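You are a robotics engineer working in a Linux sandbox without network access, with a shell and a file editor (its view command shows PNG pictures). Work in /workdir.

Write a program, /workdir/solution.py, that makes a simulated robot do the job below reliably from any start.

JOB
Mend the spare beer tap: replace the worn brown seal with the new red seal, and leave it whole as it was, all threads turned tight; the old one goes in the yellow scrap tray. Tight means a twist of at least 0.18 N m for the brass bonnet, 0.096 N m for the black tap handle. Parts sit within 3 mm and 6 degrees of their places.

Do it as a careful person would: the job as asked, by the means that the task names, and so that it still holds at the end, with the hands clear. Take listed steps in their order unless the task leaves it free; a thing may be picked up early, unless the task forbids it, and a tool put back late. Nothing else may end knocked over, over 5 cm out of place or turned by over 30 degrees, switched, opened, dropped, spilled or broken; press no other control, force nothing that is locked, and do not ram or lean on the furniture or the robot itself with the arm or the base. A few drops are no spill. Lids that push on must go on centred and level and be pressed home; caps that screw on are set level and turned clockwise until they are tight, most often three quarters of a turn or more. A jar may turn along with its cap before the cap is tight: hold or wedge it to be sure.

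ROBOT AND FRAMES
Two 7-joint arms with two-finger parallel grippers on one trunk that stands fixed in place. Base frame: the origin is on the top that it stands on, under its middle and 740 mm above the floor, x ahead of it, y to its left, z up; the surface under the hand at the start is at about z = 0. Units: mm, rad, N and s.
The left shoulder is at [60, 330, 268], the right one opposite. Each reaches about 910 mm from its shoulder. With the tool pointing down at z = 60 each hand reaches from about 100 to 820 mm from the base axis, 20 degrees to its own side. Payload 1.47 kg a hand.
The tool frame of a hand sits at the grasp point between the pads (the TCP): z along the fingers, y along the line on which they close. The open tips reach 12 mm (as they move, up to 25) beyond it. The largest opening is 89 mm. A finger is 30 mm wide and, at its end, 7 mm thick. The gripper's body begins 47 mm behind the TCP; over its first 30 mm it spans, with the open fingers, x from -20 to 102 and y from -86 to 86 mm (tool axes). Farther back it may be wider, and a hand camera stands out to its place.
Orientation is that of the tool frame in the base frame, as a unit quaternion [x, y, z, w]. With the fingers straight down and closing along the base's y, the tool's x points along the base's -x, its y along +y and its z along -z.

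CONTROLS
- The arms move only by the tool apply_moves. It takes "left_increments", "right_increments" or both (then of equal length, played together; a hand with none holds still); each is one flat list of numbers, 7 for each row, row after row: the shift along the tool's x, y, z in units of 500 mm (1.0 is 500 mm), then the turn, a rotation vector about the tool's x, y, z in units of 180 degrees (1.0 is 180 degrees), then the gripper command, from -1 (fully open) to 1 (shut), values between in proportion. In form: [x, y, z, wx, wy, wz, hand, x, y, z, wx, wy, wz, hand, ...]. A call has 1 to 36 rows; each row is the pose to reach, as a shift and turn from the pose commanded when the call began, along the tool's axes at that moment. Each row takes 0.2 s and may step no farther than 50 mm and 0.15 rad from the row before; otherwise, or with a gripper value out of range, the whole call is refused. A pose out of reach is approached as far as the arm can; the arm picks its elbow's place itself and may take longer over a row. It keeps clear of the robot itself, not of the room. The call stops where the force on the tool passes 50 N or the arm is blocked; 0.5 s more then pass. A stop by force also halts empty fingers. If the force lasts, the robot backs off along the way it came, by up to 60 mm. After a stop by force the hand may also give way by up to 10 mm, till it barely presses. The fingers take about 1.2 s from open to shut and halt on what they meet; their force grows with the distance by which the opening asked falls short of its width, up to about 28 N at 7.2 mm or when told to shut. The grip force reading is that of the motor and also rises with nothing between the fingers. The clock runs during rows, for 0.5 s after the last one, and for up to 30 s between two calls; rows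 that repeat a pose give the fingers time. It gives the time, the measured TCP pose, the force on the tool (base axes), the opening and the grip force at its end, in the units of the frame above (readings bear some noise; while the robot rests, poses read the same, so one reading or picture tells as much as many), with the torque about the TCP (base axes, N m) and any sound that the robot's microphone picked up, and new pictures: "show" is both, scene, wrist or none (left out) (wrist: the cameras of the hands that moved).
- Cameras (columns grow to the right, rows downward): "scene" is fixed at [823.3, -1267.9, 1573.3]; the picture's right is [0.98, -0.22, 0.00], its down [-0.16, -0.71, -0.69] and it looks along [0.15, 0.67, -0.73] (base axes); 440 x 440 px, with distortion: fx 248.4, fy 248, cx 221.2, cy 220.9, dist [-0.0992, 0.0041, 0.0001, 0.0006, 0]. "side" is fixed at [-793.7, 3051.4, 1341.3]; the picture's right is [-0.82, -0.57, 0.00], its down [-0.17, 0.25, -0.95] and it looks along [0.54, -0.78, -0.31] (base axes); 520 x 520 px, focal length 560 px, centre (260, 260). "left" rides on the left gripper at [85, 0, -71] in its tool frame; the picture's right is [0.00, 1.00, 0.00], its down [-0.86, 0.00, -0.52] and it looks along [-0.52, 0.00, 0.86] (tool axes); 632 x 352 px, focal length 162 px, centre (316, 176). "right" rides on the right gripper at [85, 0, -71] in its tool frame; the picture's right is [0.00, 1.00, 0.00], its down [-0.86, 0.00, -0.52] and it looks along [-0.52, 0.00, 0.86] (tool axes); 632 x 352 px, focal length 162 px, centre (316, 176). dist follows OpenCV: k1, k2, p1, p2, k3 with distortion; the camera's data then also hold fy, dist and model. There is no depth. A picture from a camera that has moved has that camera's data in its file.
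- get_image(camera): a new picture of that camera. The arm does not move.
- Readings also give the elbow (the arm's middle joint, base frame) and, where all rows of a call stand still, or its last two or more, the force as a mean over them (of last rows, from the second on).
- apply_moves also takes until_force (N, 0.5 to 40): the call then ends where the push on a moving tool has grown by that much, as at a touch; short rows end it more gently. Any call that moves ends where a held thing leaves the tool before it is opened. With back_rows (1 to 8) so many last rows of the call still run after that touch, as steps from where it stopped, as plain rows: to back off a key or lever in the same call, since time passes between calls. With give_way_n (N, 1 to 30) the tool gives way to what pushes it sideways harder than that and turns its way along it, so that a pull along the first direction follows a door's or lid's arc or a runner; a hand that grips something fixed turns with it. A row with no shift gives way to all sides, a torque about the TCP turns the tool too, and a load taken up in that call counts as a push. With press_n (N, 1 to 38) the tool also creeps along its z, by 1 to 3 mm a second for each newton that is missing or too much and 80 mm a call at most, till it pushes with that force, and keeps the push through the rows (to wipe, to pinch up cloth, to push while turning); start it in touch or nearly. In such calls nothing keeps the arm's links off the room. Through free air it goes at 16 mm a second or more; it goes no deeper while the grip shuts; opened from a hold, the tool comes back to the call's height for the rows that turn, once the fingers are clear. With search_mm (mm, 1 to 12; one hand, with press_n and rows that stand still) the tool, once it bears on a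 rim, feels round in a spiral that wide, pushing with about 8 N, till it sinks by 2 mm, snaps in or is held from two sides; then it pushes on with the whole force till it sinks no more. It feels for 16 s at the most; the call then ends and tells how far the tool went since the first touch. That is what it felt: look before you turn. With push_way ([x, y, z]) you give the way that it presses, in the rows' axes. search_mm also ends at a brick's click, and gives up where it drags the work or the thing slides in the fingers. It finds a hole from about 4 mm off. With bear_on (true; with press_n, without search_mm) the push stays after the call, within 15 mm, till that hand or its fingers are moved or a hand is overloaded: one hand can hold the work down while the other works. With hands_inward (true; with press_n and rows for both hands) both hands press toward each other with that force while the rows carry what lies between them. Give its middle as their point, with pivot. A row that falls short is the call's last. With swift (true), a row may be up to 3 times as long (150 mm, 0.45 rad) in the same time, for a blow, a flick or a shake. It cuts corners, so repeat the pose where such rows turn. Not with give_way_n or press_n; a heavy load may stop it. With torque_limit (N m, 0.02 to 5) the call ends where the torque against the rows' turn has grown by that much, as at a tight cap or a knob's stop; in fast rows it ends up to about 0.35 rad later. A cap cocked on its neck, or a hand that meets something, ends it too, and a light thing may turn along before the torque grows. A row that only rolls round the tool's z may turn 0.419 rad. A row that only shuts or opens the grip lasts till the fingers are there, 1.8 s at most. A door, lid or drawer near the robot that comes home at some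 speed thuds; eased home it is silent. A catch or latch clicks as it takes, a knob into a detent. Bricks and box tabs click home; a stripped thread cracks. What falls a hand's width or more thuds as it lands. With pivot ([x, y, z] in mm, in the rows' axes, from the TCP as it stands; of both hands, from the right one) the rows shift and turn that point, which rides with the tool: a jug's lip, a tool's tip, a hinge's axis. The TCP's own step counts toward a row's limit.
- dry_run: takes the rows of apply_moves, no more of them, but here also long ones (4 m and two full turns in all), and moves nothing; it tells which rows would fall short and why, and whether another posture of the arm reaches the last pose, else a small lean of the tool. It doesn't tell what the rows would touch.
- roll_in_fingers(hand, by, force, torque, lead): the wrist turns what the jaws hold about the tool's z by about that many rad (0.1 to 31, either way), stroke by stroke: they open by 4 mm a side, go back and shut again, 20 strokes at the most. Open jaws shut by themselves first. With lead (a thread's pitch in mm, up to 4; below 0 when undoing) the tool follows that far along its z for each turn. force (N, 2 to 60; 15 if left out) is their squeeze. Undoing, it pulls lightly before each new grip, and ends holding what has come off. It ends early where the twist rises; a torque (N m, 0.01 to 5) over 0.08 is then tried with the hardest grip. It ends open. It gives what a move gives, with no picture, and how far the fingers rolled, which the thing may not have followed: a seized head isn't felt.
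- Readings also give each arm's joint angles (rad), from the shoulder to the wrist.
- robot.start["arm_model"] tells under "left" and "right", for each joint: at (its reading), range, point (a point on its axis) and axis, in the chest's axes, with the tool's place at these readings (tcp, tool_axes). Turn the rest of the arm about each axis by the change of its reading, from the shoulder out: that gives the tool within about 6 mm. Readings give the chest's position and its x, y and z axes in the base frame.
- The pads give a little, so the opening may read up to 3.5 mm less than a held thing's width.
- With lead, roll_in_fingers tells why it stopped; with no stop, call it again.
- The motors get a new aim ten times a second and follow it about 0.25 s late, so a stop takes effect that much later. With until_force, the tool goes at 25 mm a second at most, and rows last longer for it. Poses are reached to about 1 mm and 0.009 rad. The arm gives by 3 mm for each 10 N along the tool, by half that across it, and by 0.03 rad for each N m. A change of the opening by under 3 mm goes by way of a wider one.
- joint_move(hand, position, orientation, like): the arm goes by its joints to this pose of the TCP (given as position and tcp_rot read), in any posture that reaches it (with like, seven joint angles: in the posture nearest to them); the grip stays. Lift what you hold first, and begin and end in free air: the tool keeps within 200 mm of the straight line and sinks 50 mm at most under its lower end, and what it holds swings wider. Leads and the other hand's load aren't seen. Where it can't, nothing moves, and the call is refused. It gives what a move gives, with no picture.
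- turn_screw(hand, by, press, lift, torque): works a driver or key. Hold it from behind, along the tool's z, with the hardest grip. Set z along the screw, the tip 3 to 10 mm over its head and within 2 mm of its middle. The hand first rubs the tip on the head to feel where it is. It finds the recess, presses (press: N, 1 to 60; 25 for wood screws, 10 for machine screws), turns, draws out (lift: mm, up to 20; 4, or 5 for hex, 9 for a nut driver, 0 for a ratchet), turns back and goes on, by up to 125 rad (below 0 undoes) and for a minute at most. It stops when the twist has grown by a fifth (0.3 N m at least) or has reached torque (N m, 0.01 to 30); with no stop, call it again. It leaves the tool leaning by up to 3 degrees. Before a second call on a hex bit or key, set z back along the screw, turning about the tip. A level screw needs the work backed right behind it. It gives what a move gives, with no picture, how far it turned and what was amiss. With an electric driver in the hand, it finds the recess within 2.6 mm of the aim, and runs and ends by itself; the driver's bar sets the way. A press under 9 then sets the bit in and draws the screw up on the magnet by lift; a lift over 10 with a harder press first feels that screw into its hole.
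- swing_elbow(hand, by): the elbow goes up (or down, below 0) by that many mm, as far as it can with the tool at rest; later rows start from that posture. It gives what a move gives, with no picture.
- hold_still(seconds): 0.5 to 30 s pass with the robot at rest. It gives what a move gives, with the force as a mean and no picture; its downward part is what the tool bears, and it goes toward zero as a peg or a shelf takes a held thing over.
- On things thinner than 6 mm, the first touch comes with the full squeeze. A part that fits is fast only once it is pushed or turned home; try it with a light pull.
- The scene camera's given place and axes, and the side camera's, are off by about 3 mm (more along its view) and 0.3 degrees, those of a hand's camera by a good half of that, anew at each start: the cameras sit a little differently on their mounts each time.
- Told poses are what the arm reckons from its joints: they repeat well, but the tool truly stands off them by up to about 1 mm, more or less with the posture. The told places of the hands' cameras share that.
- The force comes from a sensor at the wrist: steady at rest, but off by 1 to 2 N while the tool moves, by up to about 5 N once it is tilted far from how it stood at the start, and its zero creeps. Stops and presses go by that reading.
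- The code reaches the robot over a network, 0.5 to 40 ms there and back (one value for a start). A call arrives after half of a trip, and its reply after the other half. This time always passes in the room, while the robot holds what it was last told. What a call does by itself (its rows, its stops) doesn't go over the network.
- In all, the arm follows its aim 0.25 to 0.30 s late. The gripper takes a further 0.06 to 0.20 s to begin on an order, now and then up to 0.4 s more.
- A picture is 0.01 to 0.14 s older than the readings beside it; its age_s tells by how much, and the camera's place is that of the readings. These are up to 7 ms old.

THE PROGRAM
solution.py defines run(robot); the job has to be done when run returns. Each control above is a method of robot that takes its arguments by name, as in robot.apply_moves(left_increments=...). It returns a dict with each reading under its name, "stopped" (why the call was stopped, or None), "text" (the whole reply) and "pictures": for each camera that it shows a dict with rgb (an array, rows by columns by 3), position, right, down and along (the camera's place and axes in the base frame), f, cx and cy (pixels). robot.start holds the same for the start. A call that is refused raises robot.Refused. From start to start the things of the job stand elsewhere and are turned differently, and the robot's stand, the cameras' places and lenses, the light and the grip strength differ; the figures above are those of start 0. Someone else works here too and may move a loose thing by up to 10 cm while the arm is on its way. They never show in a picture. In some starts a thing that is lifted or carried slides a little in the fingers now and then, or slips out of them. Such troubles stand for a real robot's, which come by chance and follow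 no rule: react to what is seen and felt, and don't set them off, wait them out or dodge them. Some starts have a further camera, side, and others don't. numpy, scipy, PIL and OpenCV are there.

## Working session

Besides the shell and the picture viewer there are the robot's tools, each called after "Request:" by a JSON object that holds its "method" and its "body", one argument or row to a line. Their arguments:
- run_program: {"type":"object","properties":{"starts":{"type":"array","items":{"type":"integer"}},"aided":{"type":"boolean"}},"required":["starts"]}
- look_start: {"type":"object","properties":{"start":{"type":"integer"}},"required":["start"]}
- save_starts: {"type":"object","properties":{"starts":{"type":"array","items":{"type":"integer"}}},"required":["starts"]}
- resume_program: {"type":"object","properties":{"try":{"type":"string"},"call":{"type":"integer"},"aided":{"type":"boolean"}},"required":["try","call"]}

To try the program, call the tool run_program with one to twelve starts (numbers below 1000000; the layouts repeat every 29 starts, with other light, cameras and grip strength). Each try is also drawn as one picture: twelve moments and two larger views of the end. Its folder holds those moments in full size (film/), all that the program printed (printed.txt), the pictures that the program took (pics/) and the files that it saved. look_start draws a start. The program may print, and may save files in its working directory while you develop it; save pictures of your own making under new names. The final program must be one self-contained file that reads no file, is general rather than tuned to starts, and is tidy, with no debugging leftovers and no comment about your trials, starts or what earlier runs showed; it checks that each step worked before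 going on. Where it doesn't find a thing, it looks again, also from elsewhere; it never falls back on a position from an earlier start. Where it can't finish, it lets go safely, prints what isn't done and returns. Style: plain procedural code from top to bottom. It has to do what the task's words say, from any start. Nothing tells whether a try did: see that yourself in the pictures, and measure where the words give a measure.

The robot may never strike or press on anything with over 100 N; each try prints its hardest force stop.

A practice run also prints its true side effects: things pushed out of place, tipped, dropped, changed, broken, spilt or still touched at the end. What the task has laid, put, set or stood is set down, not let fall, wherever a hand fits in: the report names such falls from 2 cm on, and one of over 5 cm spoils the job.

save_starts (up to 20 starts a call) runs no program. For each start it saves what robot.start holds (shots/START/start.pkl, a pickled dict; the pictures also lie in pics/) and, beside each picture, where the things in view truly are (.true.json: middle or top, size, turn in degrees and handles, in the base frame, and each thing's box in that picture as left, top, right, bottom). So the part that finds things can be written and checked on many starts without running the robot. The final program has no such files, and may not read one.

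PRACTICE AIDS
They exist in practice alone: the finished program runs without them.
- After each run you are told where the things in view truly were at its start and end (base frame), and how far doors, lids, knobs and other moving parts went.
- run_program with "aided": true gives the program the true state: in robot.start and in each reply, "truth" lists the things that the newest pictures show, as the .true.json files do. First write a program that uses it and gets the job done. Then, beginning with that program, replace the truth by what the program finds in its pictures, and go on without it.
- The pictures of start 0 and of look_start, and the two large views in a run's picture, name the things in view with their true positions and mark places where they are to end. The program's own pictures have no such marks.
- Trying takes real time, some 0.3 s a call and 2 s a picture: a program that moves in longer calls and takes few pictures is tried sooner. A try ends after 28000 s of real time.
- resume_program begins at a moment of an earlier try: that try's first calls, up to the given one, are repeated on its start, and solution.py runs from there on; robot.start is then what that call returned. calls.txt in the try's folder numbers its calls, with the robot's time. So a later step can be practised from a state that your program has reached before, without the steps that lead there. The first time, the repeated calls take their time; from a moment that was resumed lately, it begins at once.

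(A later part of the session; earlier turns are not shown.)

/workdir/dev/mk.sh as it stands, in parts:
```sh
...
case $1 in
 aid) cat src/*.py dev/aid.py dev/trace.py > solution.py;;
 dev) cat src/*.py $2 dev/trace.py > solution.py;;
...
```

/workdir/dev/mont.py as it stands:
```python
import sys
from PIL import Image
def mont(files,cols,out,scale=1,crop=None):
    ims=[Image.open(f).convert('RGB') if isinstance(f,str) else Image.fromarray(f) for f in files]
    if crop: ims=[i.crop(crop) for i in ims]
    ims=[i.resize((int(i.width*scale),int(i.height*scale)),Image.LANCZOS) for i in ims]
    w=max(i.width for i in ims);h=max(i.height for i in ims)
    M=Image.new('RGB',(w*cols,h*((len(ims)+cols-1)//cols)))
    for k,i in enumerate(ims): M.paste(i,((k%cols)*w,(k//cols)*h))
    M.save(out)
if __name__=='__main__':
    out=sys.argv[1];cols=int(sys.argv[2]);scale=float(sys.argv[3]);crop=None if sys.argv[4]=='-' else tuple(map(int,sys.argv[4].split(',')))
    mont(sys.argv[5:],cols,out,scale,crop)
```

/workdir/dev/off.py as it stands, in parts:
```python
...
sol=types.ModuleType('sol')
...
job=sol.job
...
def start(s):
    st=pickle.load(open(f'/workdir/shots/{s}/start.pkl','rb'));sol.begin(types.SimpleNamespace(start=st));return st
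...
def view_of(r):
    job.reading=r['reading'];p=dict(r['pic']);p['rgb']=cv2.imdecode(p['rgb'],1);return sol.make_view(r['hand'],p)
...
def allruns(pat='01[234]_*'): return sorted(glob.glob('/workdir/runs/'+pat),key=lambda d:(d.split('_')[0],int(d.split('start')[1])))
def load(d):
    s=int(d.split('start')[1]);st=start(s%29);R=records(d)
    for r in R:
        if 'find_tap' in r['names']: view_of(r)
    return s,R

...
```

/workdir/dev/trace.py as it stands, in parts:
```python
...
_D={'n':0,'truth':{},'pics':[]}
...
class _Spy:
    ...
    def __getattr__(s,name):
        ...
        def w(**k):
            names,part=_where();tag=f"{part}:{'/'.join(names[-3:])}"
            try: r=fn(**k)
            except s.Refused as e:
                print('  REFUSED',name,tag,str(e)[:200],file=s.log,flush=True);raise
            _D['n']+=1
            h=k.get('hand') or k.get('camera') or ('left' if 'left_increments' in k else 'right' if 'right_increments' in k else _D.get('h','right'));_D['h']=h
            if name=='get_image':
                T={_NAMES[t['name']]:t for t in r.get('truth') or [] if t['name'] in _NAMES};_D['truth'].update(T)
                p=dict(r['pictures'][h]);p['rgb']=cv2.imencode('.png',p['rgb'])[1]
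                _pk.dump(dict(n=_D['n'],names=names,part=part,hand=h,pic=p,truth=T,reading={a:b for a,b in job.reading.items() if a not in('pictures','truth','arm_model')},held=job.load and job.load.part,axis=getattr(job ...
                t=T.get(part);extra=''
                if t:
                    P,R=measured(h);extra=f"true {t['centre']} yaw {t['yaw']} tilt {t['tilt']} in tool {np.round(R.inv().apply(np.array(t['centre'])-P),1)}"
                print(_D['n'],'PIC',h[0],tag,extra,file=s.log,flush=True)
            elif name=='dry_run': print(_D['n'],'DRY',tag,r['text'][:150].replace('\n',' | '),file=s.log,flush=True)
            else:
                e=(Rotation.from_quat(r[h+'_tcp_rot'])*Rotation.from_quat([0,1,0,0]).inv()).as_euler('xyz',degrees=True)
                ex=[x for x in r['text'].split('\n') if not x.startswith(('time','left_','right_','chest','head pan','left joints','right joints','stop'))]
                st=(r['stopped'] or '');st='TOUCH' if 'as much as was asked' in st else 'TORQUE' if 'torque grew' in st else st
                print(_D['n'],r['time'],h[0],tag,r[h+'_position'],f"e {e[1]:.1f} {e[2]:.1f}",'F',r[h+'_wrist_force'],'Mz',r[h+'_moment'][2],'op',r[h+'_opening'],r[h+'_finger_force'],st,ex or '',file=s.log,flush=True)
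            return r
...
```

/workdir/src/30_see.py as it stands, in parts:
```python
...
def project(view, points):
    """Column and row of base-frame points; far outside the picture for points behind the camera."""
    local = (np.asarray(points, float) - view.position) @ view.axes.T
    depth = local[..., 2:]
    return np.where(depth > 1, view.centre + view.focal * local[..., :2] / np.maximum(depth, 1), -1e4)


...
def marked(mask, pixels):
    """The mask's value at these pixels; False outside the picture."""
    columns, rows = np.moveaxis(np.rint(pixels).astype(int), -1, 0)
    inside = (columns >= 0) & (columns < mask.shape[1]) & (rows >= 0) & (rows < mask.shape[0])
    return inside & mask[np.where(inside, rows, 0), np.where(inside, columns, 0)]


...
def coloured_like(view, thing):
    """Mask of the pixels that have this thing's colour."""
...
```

Request:
{"method": "run_program", "body": {
  "starts": [0,1,2,3,5,6,7,9,12,17],
  "aided": true
}}

```text
start 0: the program ran to its end; ended at 1188 s after 705 calls; force stops 0; side effects: none; picture: runs/018_start0/film.png
truly, at the start (base frame, mm): new red seal middle [410.0, 71.0, 4.0], turned 17.0 degrees; brass bonnet middle [330.0, -110.0, 114.0], turned -90.0 degrees; black tap handle middle [330.0, -110.0, 186.0], turned -90.0 degrees; scrap tray top [186.0, -85.0, 4.0], turned -86.0 degrees; brass salt holder middle [230.0, 195.0, 18.0], turned -90.0 degrees; yellow scrap tray middle [186.0, -85.0, 13.0], turned -86.0 degrees; long black stem middle [230.0, 270.0, 23.0], turned -90.0 degrees
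truly, at the end (base frame, mm): brass bonnet middle [330.0, -110.0, 114.0], turned -53.0 degrees; black tap handle middle [330.0, -110.0, 186.0], turned -29.0 degrees; worn brown seal middle [186.0, -85.0, 8.0], turned 91.0 degrees; scrap tray top [186.0, -85.0, 4.0], turned -86.0 degrees; clear globe middle [230.0, -710.0, 46.0], turned -90.0 degrees; blue salt shaker middle [230.0, 605.0, 32.0], turned -90.0 degrees; silver top ring middle [40.0, -710.0, 6.0], turned -90.0 degrees; red vendor lid middle [230.0, -885.0, 16.0], turned -90.0 degrees; pulp egg flat middle [320.0, 730.0, 9.0], turned -90.0 degrees; boiled egg middle [388.0, 696.0, 35.0], turned -90.0 degrees; peanut vendor leaflet middle [459.0, -800.0, 133.0], turned -90.0 degrees; black gasket middle [40.0, -885.0, 4.0], turned -90.0 degrees
the bonnet does not stand upright yet
Trying again: the bonnet does not stand upright yet.
The tap is mended.

start 1: the program ran to its end; ended at 1142 s after 683 calls; force stops 0; side effects: none; picture: runs/018_start1/film.png
truly, at the start (base frame, mm): new red seal middle [328.0, 114.0, 4.0], turned 89.0 degrees; brass bonnet middle [330.0, -110.0, 114.0], turned -90.0 degrees; black tap handle middle [330.0, -110.0, 186.0], turned -90.0 degrees; scrap tray top [476.0, 43.0, 4.0], turned -66.0 degrees; yellow scrap tray middle [476.0, 43.0, 13.0], turned -66.0 degrees; brass salt holder middle [230.0, 195.0, 18.0], turned -90.0 degrees; egg carrier middle [380.0, 260.0, 9.0], turned -90.0 degrees; long black stem middle [230.0, 270.0, 23.0], turned -90.0 degrees
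truly, at the end (base frame, mm): brass bonnet middle [330.0, -110.0, 114.0], turned -65.0 degrees; black tap handle middle [330.0, -110.0, 186.0], turned -31.0 degrees; worn brown seal middle [478.0, 43.0, 8.0], turned -75.0 degrees; scrap tray top [476.0, 42.0, 4.0], turned -66.0 degrees; clear globe middle [230.0, -710.0, 46.0], turned -90.0 degrees; blue salt shaker middle [230.0, 605.0, 32.0], turned -90.0 degrees; silver top ring middle [40.0, -710.0, 6.0], turned -90.0 degrees; red vendor lid middle [230.0, -885.0, 16.0], turned -90.0 degrees; pulp egg flat middle [320.0, 730.0, 9.0], turned -90.0 degrees; peanut vendor leaflet middle [459.0, -800.0, 133.0], turned -90.0 degrees; boiled egg middle [388.0, 696.0, 35.0], turned -90.0 degrees; black gasket middle [40.0, -885.0, 4.0], turned -90.0 degrees
the bonnet does not stand upright yet
the bonnet is not where it was put
Trying again: the fingers missed the bonnet.
Trying again: the bonnet does not stand upright yet.
The tap is mended.

start 2: the program ran to its end; ended at 789 s after 477 calls; force stops 0; side effects: tap bonnet is still touched; picture: runs/018_start2/film.png
truly, at the start (base frame, mm): new red seal middle [394.0, 39.0, 4.0], turned 112.0 degrees; brass bonnet middle [280.0, -60.0, 114.0], turned -90.0 degrees; black tap handle middle [280.0, -60.0, 186.0], turned -90.0 degrees; scrap tray top [223.0, 78.0, 4.0], turned -56.0 degrees; beer tap leaflet middle [530.0, -272.0, 133.0], turned -90.0 degrees
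truly, at the end (base frame, mm): new red seal middle [394.0, 39.0, 4.0], turned 112.0 degrees; white lever washer middle [280.0, -60.0, 120.0], turned -90.0 degrees; brass bonnet middle [146.0, -56.0, 74.0], turned 154.0 degrees; black tap handle middle [320.0, -200.0, 48.0], turned -172.0 degrees; worn brown seal middle [280.0, -60.0, 112.0], turned -90.0 degrees; scrap tray top [223.0, 78.0, 4.0], turned -56.0 degrees; yellow scrap tray middle [223.0, 78.0, 13.0], turned -56.0 degrees; peg board middle [210.0, -235.0, 10.0], turned -90.0 degrees; clear globe middle [180.0, -660.0, 46.0], turned -90.0 degrees; long black stem middle [180.0, 320.0, 23.0], turned -90.0 degrees; red vendor lid middle [180.0, -835.0, 16.0], turned -90.0 degrees; peanut vendor leaflet middle [409.0, -750.0, 133.0], turned -90.0 degrees; egg carrier middle [330.0, 310.0, 9.0], turned -90.0 degrees; short brass stem middle [180.0, 385.0, 17.0], turned -90.0 degrees; silver top ring middle [-10.0, -660.0, 6.0], turned -90.0 degrees; beer tap leaflet middle [530.0, -272.0, 133.0], turned -90.0 degrees
Stopped, because there is no free spot for the bonnet. Not done: take off the washer; lay the worn seal in the scrap tray; put on the new seal; put the washer back; screw the bonnet tight; screw the handle tight; check that the worn seal is in the scrap tray.
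The hands are not clear, because there is no free spot for the bonnet.

start 3: the program ran to its end; ended at 1089 s after 648 calls; force stops 0; side effects: none; picture: runs/018_start3/film.png
truly, at the start (base frame, mm): new red seal middle [247.0, 132.0, 4.0], turned 33.0 degrees; brass bonnet middle [330.0, 40.0, 114.0], turned -90.0 degrees; black tap handle middle [330.0, 40.0, 186.0], turned -90.0 degrees; scrap tray top [396.0, 200.0, 4.0], turned 104.0 degrees; beer tap leaflet middle [594.0, -175.0, 133.0], turned -86.0 degrees; yellow scrap tray middle [396.0, 200.0, 13.0], turned 104.0 degrees
truly, at the end (base frame, mm): new red seal middle [247.0, 132.0, 4.0], turned 33.0 degrees; white lever washer middle [330.0, 40.0, 120.0], turned -90.0 degrees; brass bonnet middle [302.0, -9.0, 17.0], turned 82.0 degrees; black tap handle middle [350.0, -100.0, 48.0], turned 168.0 degrees; scrap tray top [396.0, 200.0, 4.0], turned 104.0 degrees; blue salt shaker middle [230.0, 755.0, 32.0], turned -90.0 degrees; red vendor lid middle [230.0, -735.0, 16.0], turned -90.0 degrees; clear globe middle [230.0, -560.0, 46.0], turned -90.0 degrees; black gasket middle [40.0, -735.0, 4.0], turned -90.0 degrees; boiled egg middle [388.0, 846.0, 35.0], turned -90.0 degrees; peanut vendor leaflet middle [459.0, -650.0, 133.0], turned -90.0 degrees; pulp egg flat middle [320.0, 880.0, 9.0], turned -90.0 degrees
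the bonnet does not stand upright yet
the bonnet slipped out of the fingers
Trying again: the bonnet does not stand upright yet.
Trying again: the bonnet slipped out of the fingers.
Trying again: the bonnet slipped out of the fingers.
Trying again: no hand could get at the bonnet.
Trying again: no hand could get at the bonnet.
Trying again: no hand could get at the bonnet.
Trying again: no hand could get at the bonnet.
Trying again: no hand could get at the bonnet.
Trying again: no hand could get at the bonnet.
Trying again: no hand could get at the bonnet.
Trying again: no hand could get at the bonnet.
Trying again: no hand could get at the bonnet.
Trying again: no hand could get at the bonnet.
Trying again: no hand could get at the bonnet.
Trying again: no hand could get at the bonnet.
Trying again: no hand could get at the bonnet.
Stopped, because there were too many setbacks. Not done: take off the washer; lay the worn seal in the scrap tray; put on the new seal; put the washer back; screw the bonnet tight; screw the handle tight; check that the worn seal is in the scrap tray.

start 5: the program ran to its end; ended at 1071 s after 655 calls; force stops 0; side effects: none; picture: runs/018_start5/film.png
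truly, at the start (base frame, mm): new red seal middle [391.0, 47.0, 4.0], turned -45.0 degrees; brass bonnet middle [330.0, -60.0, 114.0], turned -90.0 degrees; black tap handle middle [330.0, -60.0, 186.0], turned -90.0 degrees; scrap tray top [497.0, 93.0, 4.0], turned -87.0 degrees
truly, at the end (base frame, mm): brass bonnet middle [330.0, -60.0, 114.0], turned -47.0 degrees; black tap handle middle [330.0, -60.0, 186.0], turned -30.0 degrees; worn brown seal middle [496.0, 89.0, 8.0], turned -90.0 degrees; scrap tray top [497.0, 93.0, 4.0], turned -87.0 degrees; clear globe middle [230.0, -660.0, 46.0], turned -90.0 degrees; red vendor lid middle [230.0, -835.0, 16.0], turned -90.0 degrees; silver top ring middle [40.0, -660.0, 6.0], turned -90.0 degrees; black gasket middle [40.0, -835.0, 4.0], turned -90.0 degrees; pulp egg flat middle [320.0, 780.0, 9.0], turned -90.0 degrees; peanut vendor leaflet middle [459.0, -750.0, 133.0], turned -90.0 degrees
the left hand could not reach
the left hand could not reach
Trying again: the washer slipped out of the fingers.
The tap is mended.

start 6: the program ran to its end; ended at 8937 s after 5958 calls; force stops 0; side effects: tap bonnet is still touched; picture: runs/018_start6/film.png
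truly, at the start (base frame, mm): new red seal middle [358.0, 237.0, 4.0], turned -6.0 degrees; brass bonnet middle [330.0, 90.0, 114.0], turned -90.0 degrees; black tap handle middle [330.0, 90.0, 186.0], turned -90.0 degrees; scrap tray top [207.0, 93.0, 4.0], turned -92.0 degrees
truly, at the end (base frame, mm): white lever washer middle [330.0, 90.0, 120.0], turned -90.0 degrees; brass bonnet middle [190.0, 42.0, 124.0], turned 40.0 degrees; black tap handle middle [531.0, 250.0, 48.0], turned -146.0 degrees; scrap tray top [207.0, 93.0, 4.0], turned -92.0 degrees; yellow scrap tray middle [207.0, 93.0, 13.0], turned -92.0 degrees; peg board middle [260.0, -85.0, 10.0], turned -90.0 degrees; brass salt holder middle [230.0, 395.0, 18.0], turned -90.0 degrees; beer tap leaflet middle [531.0, -95.0, 133.0], turned -100.0 degrees; red vendor lid middle [230.0, -685.0, 16.0], turned -90.0 degrees; black gasket middle [40.0, -685.0, 4.0], turned -90.0 degrees; clear globe middle [230.0, -510.0, 46.0], turned -90.0 degrees; long black stem middle [230.0, 470.0, 23.0], turned -90.0 degrees
the bonnet does not stand upright yet
the left hand could not reach
Trying again: the left hand could not reach.
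Trying again: the left hand could not reach.
Trying again: the left hand could not reach.
Trying again: the left hand could not reach.
Trying again: the left hand could not reach.
Trying again: the left hand could not reach.
Trying again: the left hand could not reach.
Trying again: the left hand could not reach.
Trying again: the left hand could not reach.
Trying again: the left hand could not reach.
Trying again: the left hand could not reach.
Trying again: the left hand could not reach.
Trying again: the left hand could not reach.
Trying again: the left hand could not reach.
Trying again: the left hand could not reach.
Trying again: the left hand could not reach.
Stopped, because there were too many setbacks. Not done: take off the washer; lay the worn seal in the scrap tray; put on the new seal; put the washer back; screw the bonnet tight; screw the handle tight; check that the worn seal is in the scrap tray.
Trying again: the left hand could not reach.
Trying again: the left hand could not reach.
Trying again: the left hand could not reach.
Trying again: the left hand could not reach.
Trying again: the left hand could not reach.
Trying again: the left hand could not reach.
Trying again: the left hand could not reach.
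Trying again: the left hand could not reach.
Trying again: the left hand could not reach.
Trying again: the left hand could not reach.
Trying again: the left hand could not reach.
Trying again: the left hand could not reach.
Trying again: the left hand could not reach.
Trying again: the left hand could not reach.
Trying again: the left hand could not reach.
Trying again: the left hand could not reach.
The hands are not clear, because there were too many setbacks.

start 7: the program ran to its end; ended at 1033 s after 633 calls; force stops 0; side effects: none; picture: runs/018_start7/film.png
truly, at the start (base frame, mm): new red seal middle [290.0, 88.0, 4.0], turned -5.0 degrees; brass bonnet middle [330.0, 40.0, 114.0], turned -90.0 degrees; black tap handle middle [330.0, 40.0, 186.0], turned -90.0 degrees; scrap tray top [444.0, 181.0, 4.0], turned 111.0 degrees; beer tap leaflet middle [593.0, -134.0, 133.0], turned -88.0 degrees
truly, at the end (base frame, mm): brass bonnet middle [330.0, 40.0, 114.0], turned -43.0 degrees; black tap handle middle [330.0, 40.0, 186.0], turned 93.0 degrees; worn brown seal middle [445.0, 180.0, 8.0], turned -76.0 degrees; scrap tray top [444.0, 181.0, 4.0], turned 111.0 degrees; blue salt shaker middle [230.0, 755.0, 32.0], turned -90.0 degrees; red vendor lid middle [230.0, -735.0, 16.0], turned -90.0 degrees; clear globe middle [230.0, -560.0, 46.0], turned -90.0 degrees; black gasket middle [40.0, -735.0, 4.0], turned -90.0 degrees; boiled egg middle [388.0, 846.0, 35.0], turned -90.0 degrees; peanut vendor leaflet middle [459.0, -650.0, 133.0], turned -90.0 degrees; pulp egg flat middle [320.0, 880.0, 9.0], turned -90.0 degrees
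the left hand could not reach
the left hand could not reach
Trying again: the new seal needs a better grip for the tap.
The tap is mended.

start 9: the program ran to its end; ended at 1207 s after 726 calls; force stops 0; side effects: none; picture: runs/018_start9/film.png
truly, at the start (base frame, mm): new red seal middle [173.0, -23.0, 4.0], turned -145.0 degrees; brass bonnet middle [280.0, -10.0, 114.0], turned -90.0 degrees; black tap handle middle [280.0, -10.0, 186.0], turned -90.0 degrees; scrap tray top [260.0, 135.0, 4.0], turned 59.0 degrees; beer tap leaflet middle [529.0, -201.0, 133.0], turned -92.0 degrees
truly, at the end (base frame, mm): brass bonnet middle [280.0, -10.0, 114.0], turned -85.0 degrees; black tap handle middle [280.0, -10.0, 186.0], turned -31.0 degrees; worn brown seal middle [264.0, 136.0, 8.0], turned -119.0 degrees; scrap tray top [260.0, 135.0, 4.0], turned 59.0 degrees; blue salt shaker middle [180.0, 705.0, 32.0], turned -90.0 degrees; clear globe middle [180.0, -610.0, 46.0], turned -90.0 degrees; red vendor lid middle [180.0, -785.0, 16.0], turned -90.0 degrees; peanut vendor leaflet middle [409.0, -700.0, 133.0], turned -90.0 degrees; boiled egg middle [338.0, 796.0, 35.0], turned -90.0 degrees; pulp egg flat middle [270.0, 830.0, 9.0], turned -90.0 degrees; black gasket middle [-10.0, -785.0, 4.0], turned -90.0 degrees; silver top ring middle [-10.0, -610.0, 6.0], turned -90.0 degrees
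the bonnet does not stand upright yet
Trying again: the fingers met something beside the bonnet.
Trying again: the bonnet slipped out of the fingers.
Trying again: the bonnet does not stand upright yet.
The tap is mended.

start 12: the program ran to its end; ended at 992 s after 582 calls; force stops 0; side effects: tap bonnet is still touched; picture: runs/018_start12/film.png
truly, at the start (base frame, mm): new red seal middle [214.0, -336.0, 4.0], turned -26.0 degrees; brass bonnet middle [330.0, -410.0, 114.0], turned -90.0 degrees; black tap handle middle [330.0, -410.0, 186.0], turned -90.0 degrees; scrap tray top [408.0, -230.0, 4.0], turned -175.0 degrees; beer tap leaflet middle [569.0, -650.0, 133.0], turned -96.0 degrees; peg board middle [260.0, -585.0, 10.0], turned -90.0 degrees; long black stem middle [230.0, -30.0, 23.0], turned -90.0 degrees
truly, at the end (base frame, mm): new red seal middle [214.0, -336.0, 4.0], turned -26.0 degrees; brass bonnet middle [80.0, -693.0, 65.0], turned 103.0 degrees; black tap handle middle [350.0, -550.0, 48.0], turned 160.0 degrees; scrap tray top [408.0, -230.0, 4.0], turned -175.0 degrees; peg board middle [260.0, -585.0, 10.0], turned -90.0 degrees; silver top ring middle [40.0, -1010.0, 6.0], turned -90.0 degrees; clear globe middle [230.0, -1010.0, 46.0], turned -90.0 degrees
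the bonnet does not stand upright yet
Stopped, because there is no free spot for the bonnet. Not done: take off the washer; lay the worn seal in the scrap tray; put on the new seal; put the washer back; screw the bonnet tight; screw the handle tight; check that the worn seal is in the scrap tray.
The hands are not clear, because there is no free spot for the bonnet.

start 17: the program ran to its end; ended at 1094 s after 668 calls; force stops 0; side effects: none; picture: runs/018_start17/film.png
truly, at the start (base frame, mm): new red seal middle [297.0, -228.0, 4.0], turned -177.0 degrees; brass bonnet middle [330.0, -210.0, 114.0], turned -90.0 degrees; black tap handle middle [330.0, -210.0, 186.0], turned -90.0 degrees; scrap tray top [146.0, -78.0, 4.0], turned 61.0 degrees
truly, at the end (base frame, mm): new red seal middle [329.0, -210.0, 112.0], turned -170.0 degrees; brass bonnet middle [330.0, -210.0, 114.0], turned -53.0 degrees; black tap handle middle [330.0, -210.0, 186.0], turned -30.0 degrees; worn brown seal middle [144.0, -77.0, 8.0], turned -120.0 degrees; scrap tray top [146.0, -78.0, 4.0], turned 61.0 degrees; clear globe middle [230.0, -810.0, 46.0], turned -90.0 degrees; silver top ring middle [40.0, -810.0, 6.0], turned -90.0 degrees; pulp egg flat middle [320.0, 630.0, 9.0], turned -90.0 degrees
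the bonnet does not stand upright yet
the bonnet slipped out of the fingers
Trying again: the new seal needs a better grip for the tap.
Trying again: the new seal does not lie as it was last seen.
The tap is mended.
```

```bash
cd /workdir; c(){ sed 's/Mz [-0-9.]* //; s/array//g' | cut -c1-${1:-170}; }; grep "handle:put_on/screw_on/tighten" runs/018_start7/trace.txt | tail -2 | cut -c1-150; for s in 5 7 6; do echo == $s; grep -m1 -B7 "could not reach" runs/018_start$s/trace.txt | c 330; done; for s in 2 12; do echo == $s; tail -32 runs/018_start$s/trace.txt | head -12 | c 260; done
```

```text
612 998.8 l handle:put_on/screw_on/tighten [329.4, 38.9, 216.8] e -0.1 -97.0 F [-0.3, -0.3, 0.1] Mz 0.16 op 26.4 27.9  
613 999.5 l handle:put_on/screw_on/tighten [329.4, 38.9, 216.8] e -0.1 -97.9 F [-0.4, -0.3, 0.2] Mz 0.25 op 26.4 27.8  
== 5
197 DRY bonnet:come_near/approach/in_reach left hand would fall short: row 1, 3 (row 1: joint 4 at its end (1 is at the shoulder); short by 29.0 mm and 0.0 rad; another posture of the arm reach
198 349.2 l bonnet:pick_up/come_near/set_jaws [235.9, 111.3, 290.1] e 34.2 150.1 F [-0.1, 0.4, 0.7] op 46.8 0.0  
199 352.0 l bonnet:travel/swing_to/joint_move [273.7, 140.7, 289.9] e 34.3 105.1 F [-1.1, 0.1, 0.3] op 46.8 0.1  
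200 DRY bonnet:come_near/approach/in_reach every row is in reach
201 354.0 l bonnet:pick_up/come_near/approach [273.8, 141.0, 149.7] e 34.2 105.2 F [-0.8, 0.2, 0.4] op 46.8 0.1  
202 354.9 l bonnet:pick_up/come_near/approach [274.0, 141.0, 145.9] e 34.3 105.1 F [-0.9, 0.3, 0.4] op 46.8 0.1  ["left hand out of reach, approached as far as the arm can: row 2 (row 2: the arm would meet the robot's body; short by 4.0 mm and 0.0 rad)"]
203 356.4 l bonnet:pick_up/come_near/approach [274.1, 140.9, 146.1] e 34.3 105.1 F [-0.8, 0.1, 0.3] op 46.8 0.0  
##### the left hand could not reach
== 7
   SPOT bonnet (([289., 180.,  14.]), ([-0.,  0., -1.])) true ([289.0, 180.0, 14.0], 0)
196 351.3 l bonnet:pick_up/come_near/set_jaws [257.2, 126.0, 290.0] e 34.3 -120.1 F [-0.5, -0.2, 0.3] op 46.8 0.0  
197 356.4 l bonnet:travel/swing_to/joint_move [272.6, 240.5, 289.9] e 34.4 105.2 F [-0.3, -0.3, 0.1] op 46.8 0.1  
198 DRY bonnet:come_near/approach/in_reach every row is in reach
199 358.6 l bonnet:pick_up/come_near/approach [271.8, 240.6, 149.1] e 34.5 105.1 F [-0.6, -0.4, -0.3] op 46.8 0.0  
200 359.7 l bonnet:pick_up/come_near/approach [272.5, 240.8, 140.9] e 34.4 104.9 F [-0.3, -0.3, 0.2] op 46.8 0.1  ["left hand out of reach, approached as far as the arm can: row 3 (row 3: the arm would meet the robot's body; short by 4.0 mm and 0.0 rad)"]
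201 361.3 l bonnet:pick_up/come_near/approach [272.5, 240.8, 140.9] e 34.4 105.1 F [-0.3, -0.2, 0.1] op 46.8 0.0  
##### the left hand could not reach
== 6
474 DRY bonnet:set_down/approach/in_reach every row is in reach
475 744.2 l bonnet:stand_on_table/set_down/approach [170.4, -68.2, 149.6] e 35.7 90.3 F [0.2, 0.2, -0.7] op 32.3 28.0  
476 746.0 l bonnet:stand_on_table/set_down/approach [170.1, -68.3, 124.2] e 35.7 90.4 F [0.0, 0.5, -0.4] op 32.3 27.7  
477 748.5 l bonnet:stand_on_table/set_down/approach [170.1, -94.4, 87.3] e 35.7 90.4 F [0.4, 0.4, -0.4] op 32.3 28.2  
478 PIC l bonnet:stand_on_table/set_down/look true [170.0, -103.0, 71.0] yaw 43.0 tilt 160 in tool [-2.5  0.1 18.3]
479 749.5 l bonnet:_tip/stand_on_table/set_down [170.3, -96.3, 85.4] e 35.6 89.9 F [0.0, 0.4, -0.4] op 32.3 27.9  ['left hand out of reach, approached as far as the arm can: row 2 (row 2: joint 1 at its end (1 is at the shoulder); short by 7.0 mm and 0.0 rad)']
480 751.0 l bonnet:_tip/stand_on_table/set_down [170.4, -96.3, 85.2] e 35.7 89.8 F [0.1, 0.4, -0.3] op 32.3 28.5  
##### the left hand could not reach
== 2
443 DRY bonnet:set_down/approach/in_reach every row is in reach
444 743.0 l bonnet:stand_on_table/set_down/approach [384.3, 272.0, 150.0] e 35.5 150.2 F [0.6, -1.5, -2.8] op 33.7 27.0  
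445 745.3 l bonnet:stand_on_table/set_down/approach [384.4, 272.3, 127.5] e 35.5 150.2 F [0.5, -1.6, -2.7] op 33.7 28.2  
446 747.9 l bonnet:stand_on_table/set_down/approach [407.0, 259.5, 91.4] e 35.5 150.2 F [0.6, -1.4, -2.8] op 33.7 27.6  
447 PIC l bonnet:stand_on_table/set_down/look true [418.0, 253.0, 75.0] yaw -131.0 tilt 70 in tool [ 0.9  0.1 20.8]
448 750.6 l bonnet:travel/swing_to/withdraw [384.0, 271.7, 127.6] e 35.7 150.1 F [0.5, -2.1, -2.8] op 33.7 27.5  
449 752.5 l bonnet:travel/swing_to/withdraw [383.9, 272.8, 290.8] e 35.7 150.1 F [0.2, -1.4, -3.0] op 33.7 27.4  
450 756.0 l bonnet:travel/swing_to/joint_move [275.3, 39.6, 289.6] e 35.5 180.0 F [0.4, -1.5, -2.6] op 33.7 28.0  
451 DRY bonnet:set_down/approach/in_reach every row is in reach
452 757.8 l bonnet:stand_on_table/set_down/approach [275.5, 40.4, 150.1] e 35.5 -180.0 F [0.2, -1.6, -2.4] op 33.7 28.3  
453 759.3 l bonnet:stand_on_table/set_down/approach [275.5, 40.1, 127.8] e 35.5 -180.0 F [0.6, -1.5, -2.4] op 33.7 27.3  
454 761.9 l bonnet:stand_on_table/set_down/approach [301.7, 40.6, 91.1] e 35.5 -180.0 F [0.4, -1.3, -2.4] op 33.7 27.9  
== 12
545 DRY bonnet:set_down/approach/in_reach every row is in reach
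546 947.3 r bonnet:stand_on_table/set_down/approach [333.3, -689.1, 149.7] e 50.0 164.7 F [-0.4, -0.9, -1.4] op 32.3 28.6  
547 949.6 r bonnet:stand_on_table/set_down/approach [333.0, -688.7, 106.9] e 49.9 164.7 F [-0.4, -1.0, -1.5] op 32.3 27.9  
548 952.4 r bonnet:stand_on_table/set_down/approach [367.1, -697.8, 77.8] e 49.9 164.9 F [-0.6, -0.6, -1.5] op 32.3 27.7  
549 PIC r bonnet:stand_on_table/set_down/look true [378.0, -701.0, 65.0] yaw 118.0 tilt 159 in tool [-2.5  0.3 16.9]
550 953.9 r bonnet:travel/swing_to/withdraw [332.9, -689.0, 107.0] e 49.9 164.7 F [-0.5, -0.9, -1.5] op 32.3 27.8  
551 955.9 r bonnet:travel/swing_to/withdraw [333.3, -689.1, 290.2] e 49.9 164.7 F [-0.5, -1.3, -1.2] op 32.3 27.7  
552 958.9 r bonnet:travel/swing_to/joint_move [514.4, -166.7, 290.6] e 49.7 -134.8 F [-0.9, -2.3, -1.5] op 32.3 27.6  
553 DRY bonnet:set_down/approach/in_reach every row is in reach
554 961.3 r bonnet:stand_on_table/set_down/approach [513.4, -165.3, 150.1] e 49.7 -134.8 F [-0.9, -2.0, -1.9] op 32.3 27.9  
555 963.6 r bonnet:stand_on_table/set_down/approach [514.2, -166.2, 107.3] e 49.7 -134.8 F [-0.8, -2.3, -1.4] op 32.3 27.4  
556 966.2 r bonnet:stand_on_table/set_down/approach [538.6, -141.2, 78.5] e 49.8 -134.7 F [-1.1, -2.1, -1.6] op 32.3 28.0  
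```

```bash
cd /workdir/dev && python3 - <<'E'
s=open('trace.py').read()
s=s.replace("            _D['n']+=1\n","            _D['n']+=1\n            if _D['n']>1150: raise SystemError('call cap')\n")
open('trace.py','w').write(s)
E
cat > ds.py <<'E'
# labelled bonnet views
from off import *
import re
out=[]
def add(s,r,up,gid):
    t=r['truth'].get('bonnet')
    if not t or t['centre'][2]>30 or r['held']: return
    if abs(t['tilt']-90)<20:
        d=np.array([-np.sin(np.radians(t['yaw'])),np.cos(np.radians(t['yaw'])),0])
        if abs(d@up)<.9: print('odd',s,r['n'],d,up)
        else: up=d*np.sign(d@up)
    else: up=sol.UP*(1 if t['tilt']<20 else -1)
    job.camera_shifts[r['hand']]=r['shift'];v=view_of(r)
    if not sol.marked(v.free,sol.project(v,np.array(t['centre']))): return
    out.append(dict(s=s,n=r['n'],g=gid,far='look_round' in r['names'],c=np.array(t['centre']),up=up,r={k:r[k] for k in('pic','reading','hand','shift')},tc=job.table_colours[r['hand']]))
for d in allruns('018_*'):
    s,R=load(d);T=open(d+'/trace.txt').read()
    for m in re.finditer(r'LABEL (\d+) (\[.*?\])\n.*?END (\d+)',T,re.S):
        for r in R:
            if int(m[1])<r['n']<=int(m[3]): add(s,r,np.array(eval(m[2])),f'{s}:{m[1]}')
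for run,lo,hi,up in (('016_start25',150,212,(-1,0,0)),('016_start21',185,196,None),('016_start8',283,301,None),('017_start25',160,228,None),('017_start27',164,201,None),('017_start28',163,192,None),('017_start28',210,249,(.87,-.5,0)),('017_start28',264,305,(.87,.5,0))):
    s,R=load('/workdir/runs/'+run)
    for r in R:
        if lo<r['n']<=hi: add(s,r,np.array(up or (0,0,1.)),f'{s}:{lo}')
pickle.dump(out,open('/tmp/ds.pkl','wb'))
import collections
print(collections.Counter((round(o['up'][2]),o['far']) for o in out))
E
python3 ds.py; cat > ds2.py <<'E'
from off import *
D=pickle.load(open('/tmp/ds.pkl','rb'));start(0)
def V(o):
    job.table_colours={o['r']['hand']:o['tc']};job.camera_shifts[o['r']['hand']]=o['r']['shift'];return view_of(o['r'])
if __name__=='__main__':
    ims=[]
    for o in [o for o in D if abs(o['up'][2])<.5 and not o['far']][::2][:36]:
        v=V(o);c=sol.project(v,o['c']);n=56
        f=lambda a:cv2.resize(cv2.getRectSubPix(a,(n,n),tuple(map(float,np.rint(c)+.5))),(112,112),interpolation=0)
        g=lambda a:np.dstack([np.clip(a,0,255).astype(np.uint8)]*3)
        ims.append(np.vstack([f(v.rgb),f(g(sol.coloured_like(v,'bonnet')*255))]))
    while len(ims)%12: ims.append(ims[0]*0)
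    cv2.imwrite('/workdir/view/b18.png',np.vstack([np.hstack(ims[i:i+12]) for i in range(0,len(ims),12)])[...,::-1])
E
python3 ds2.py
```

```text
Counter({(1, False): 70, (0, False): 69, (1, True): 56, (0, True): 40, (-1, True): 31, (-1, False): 19})
```

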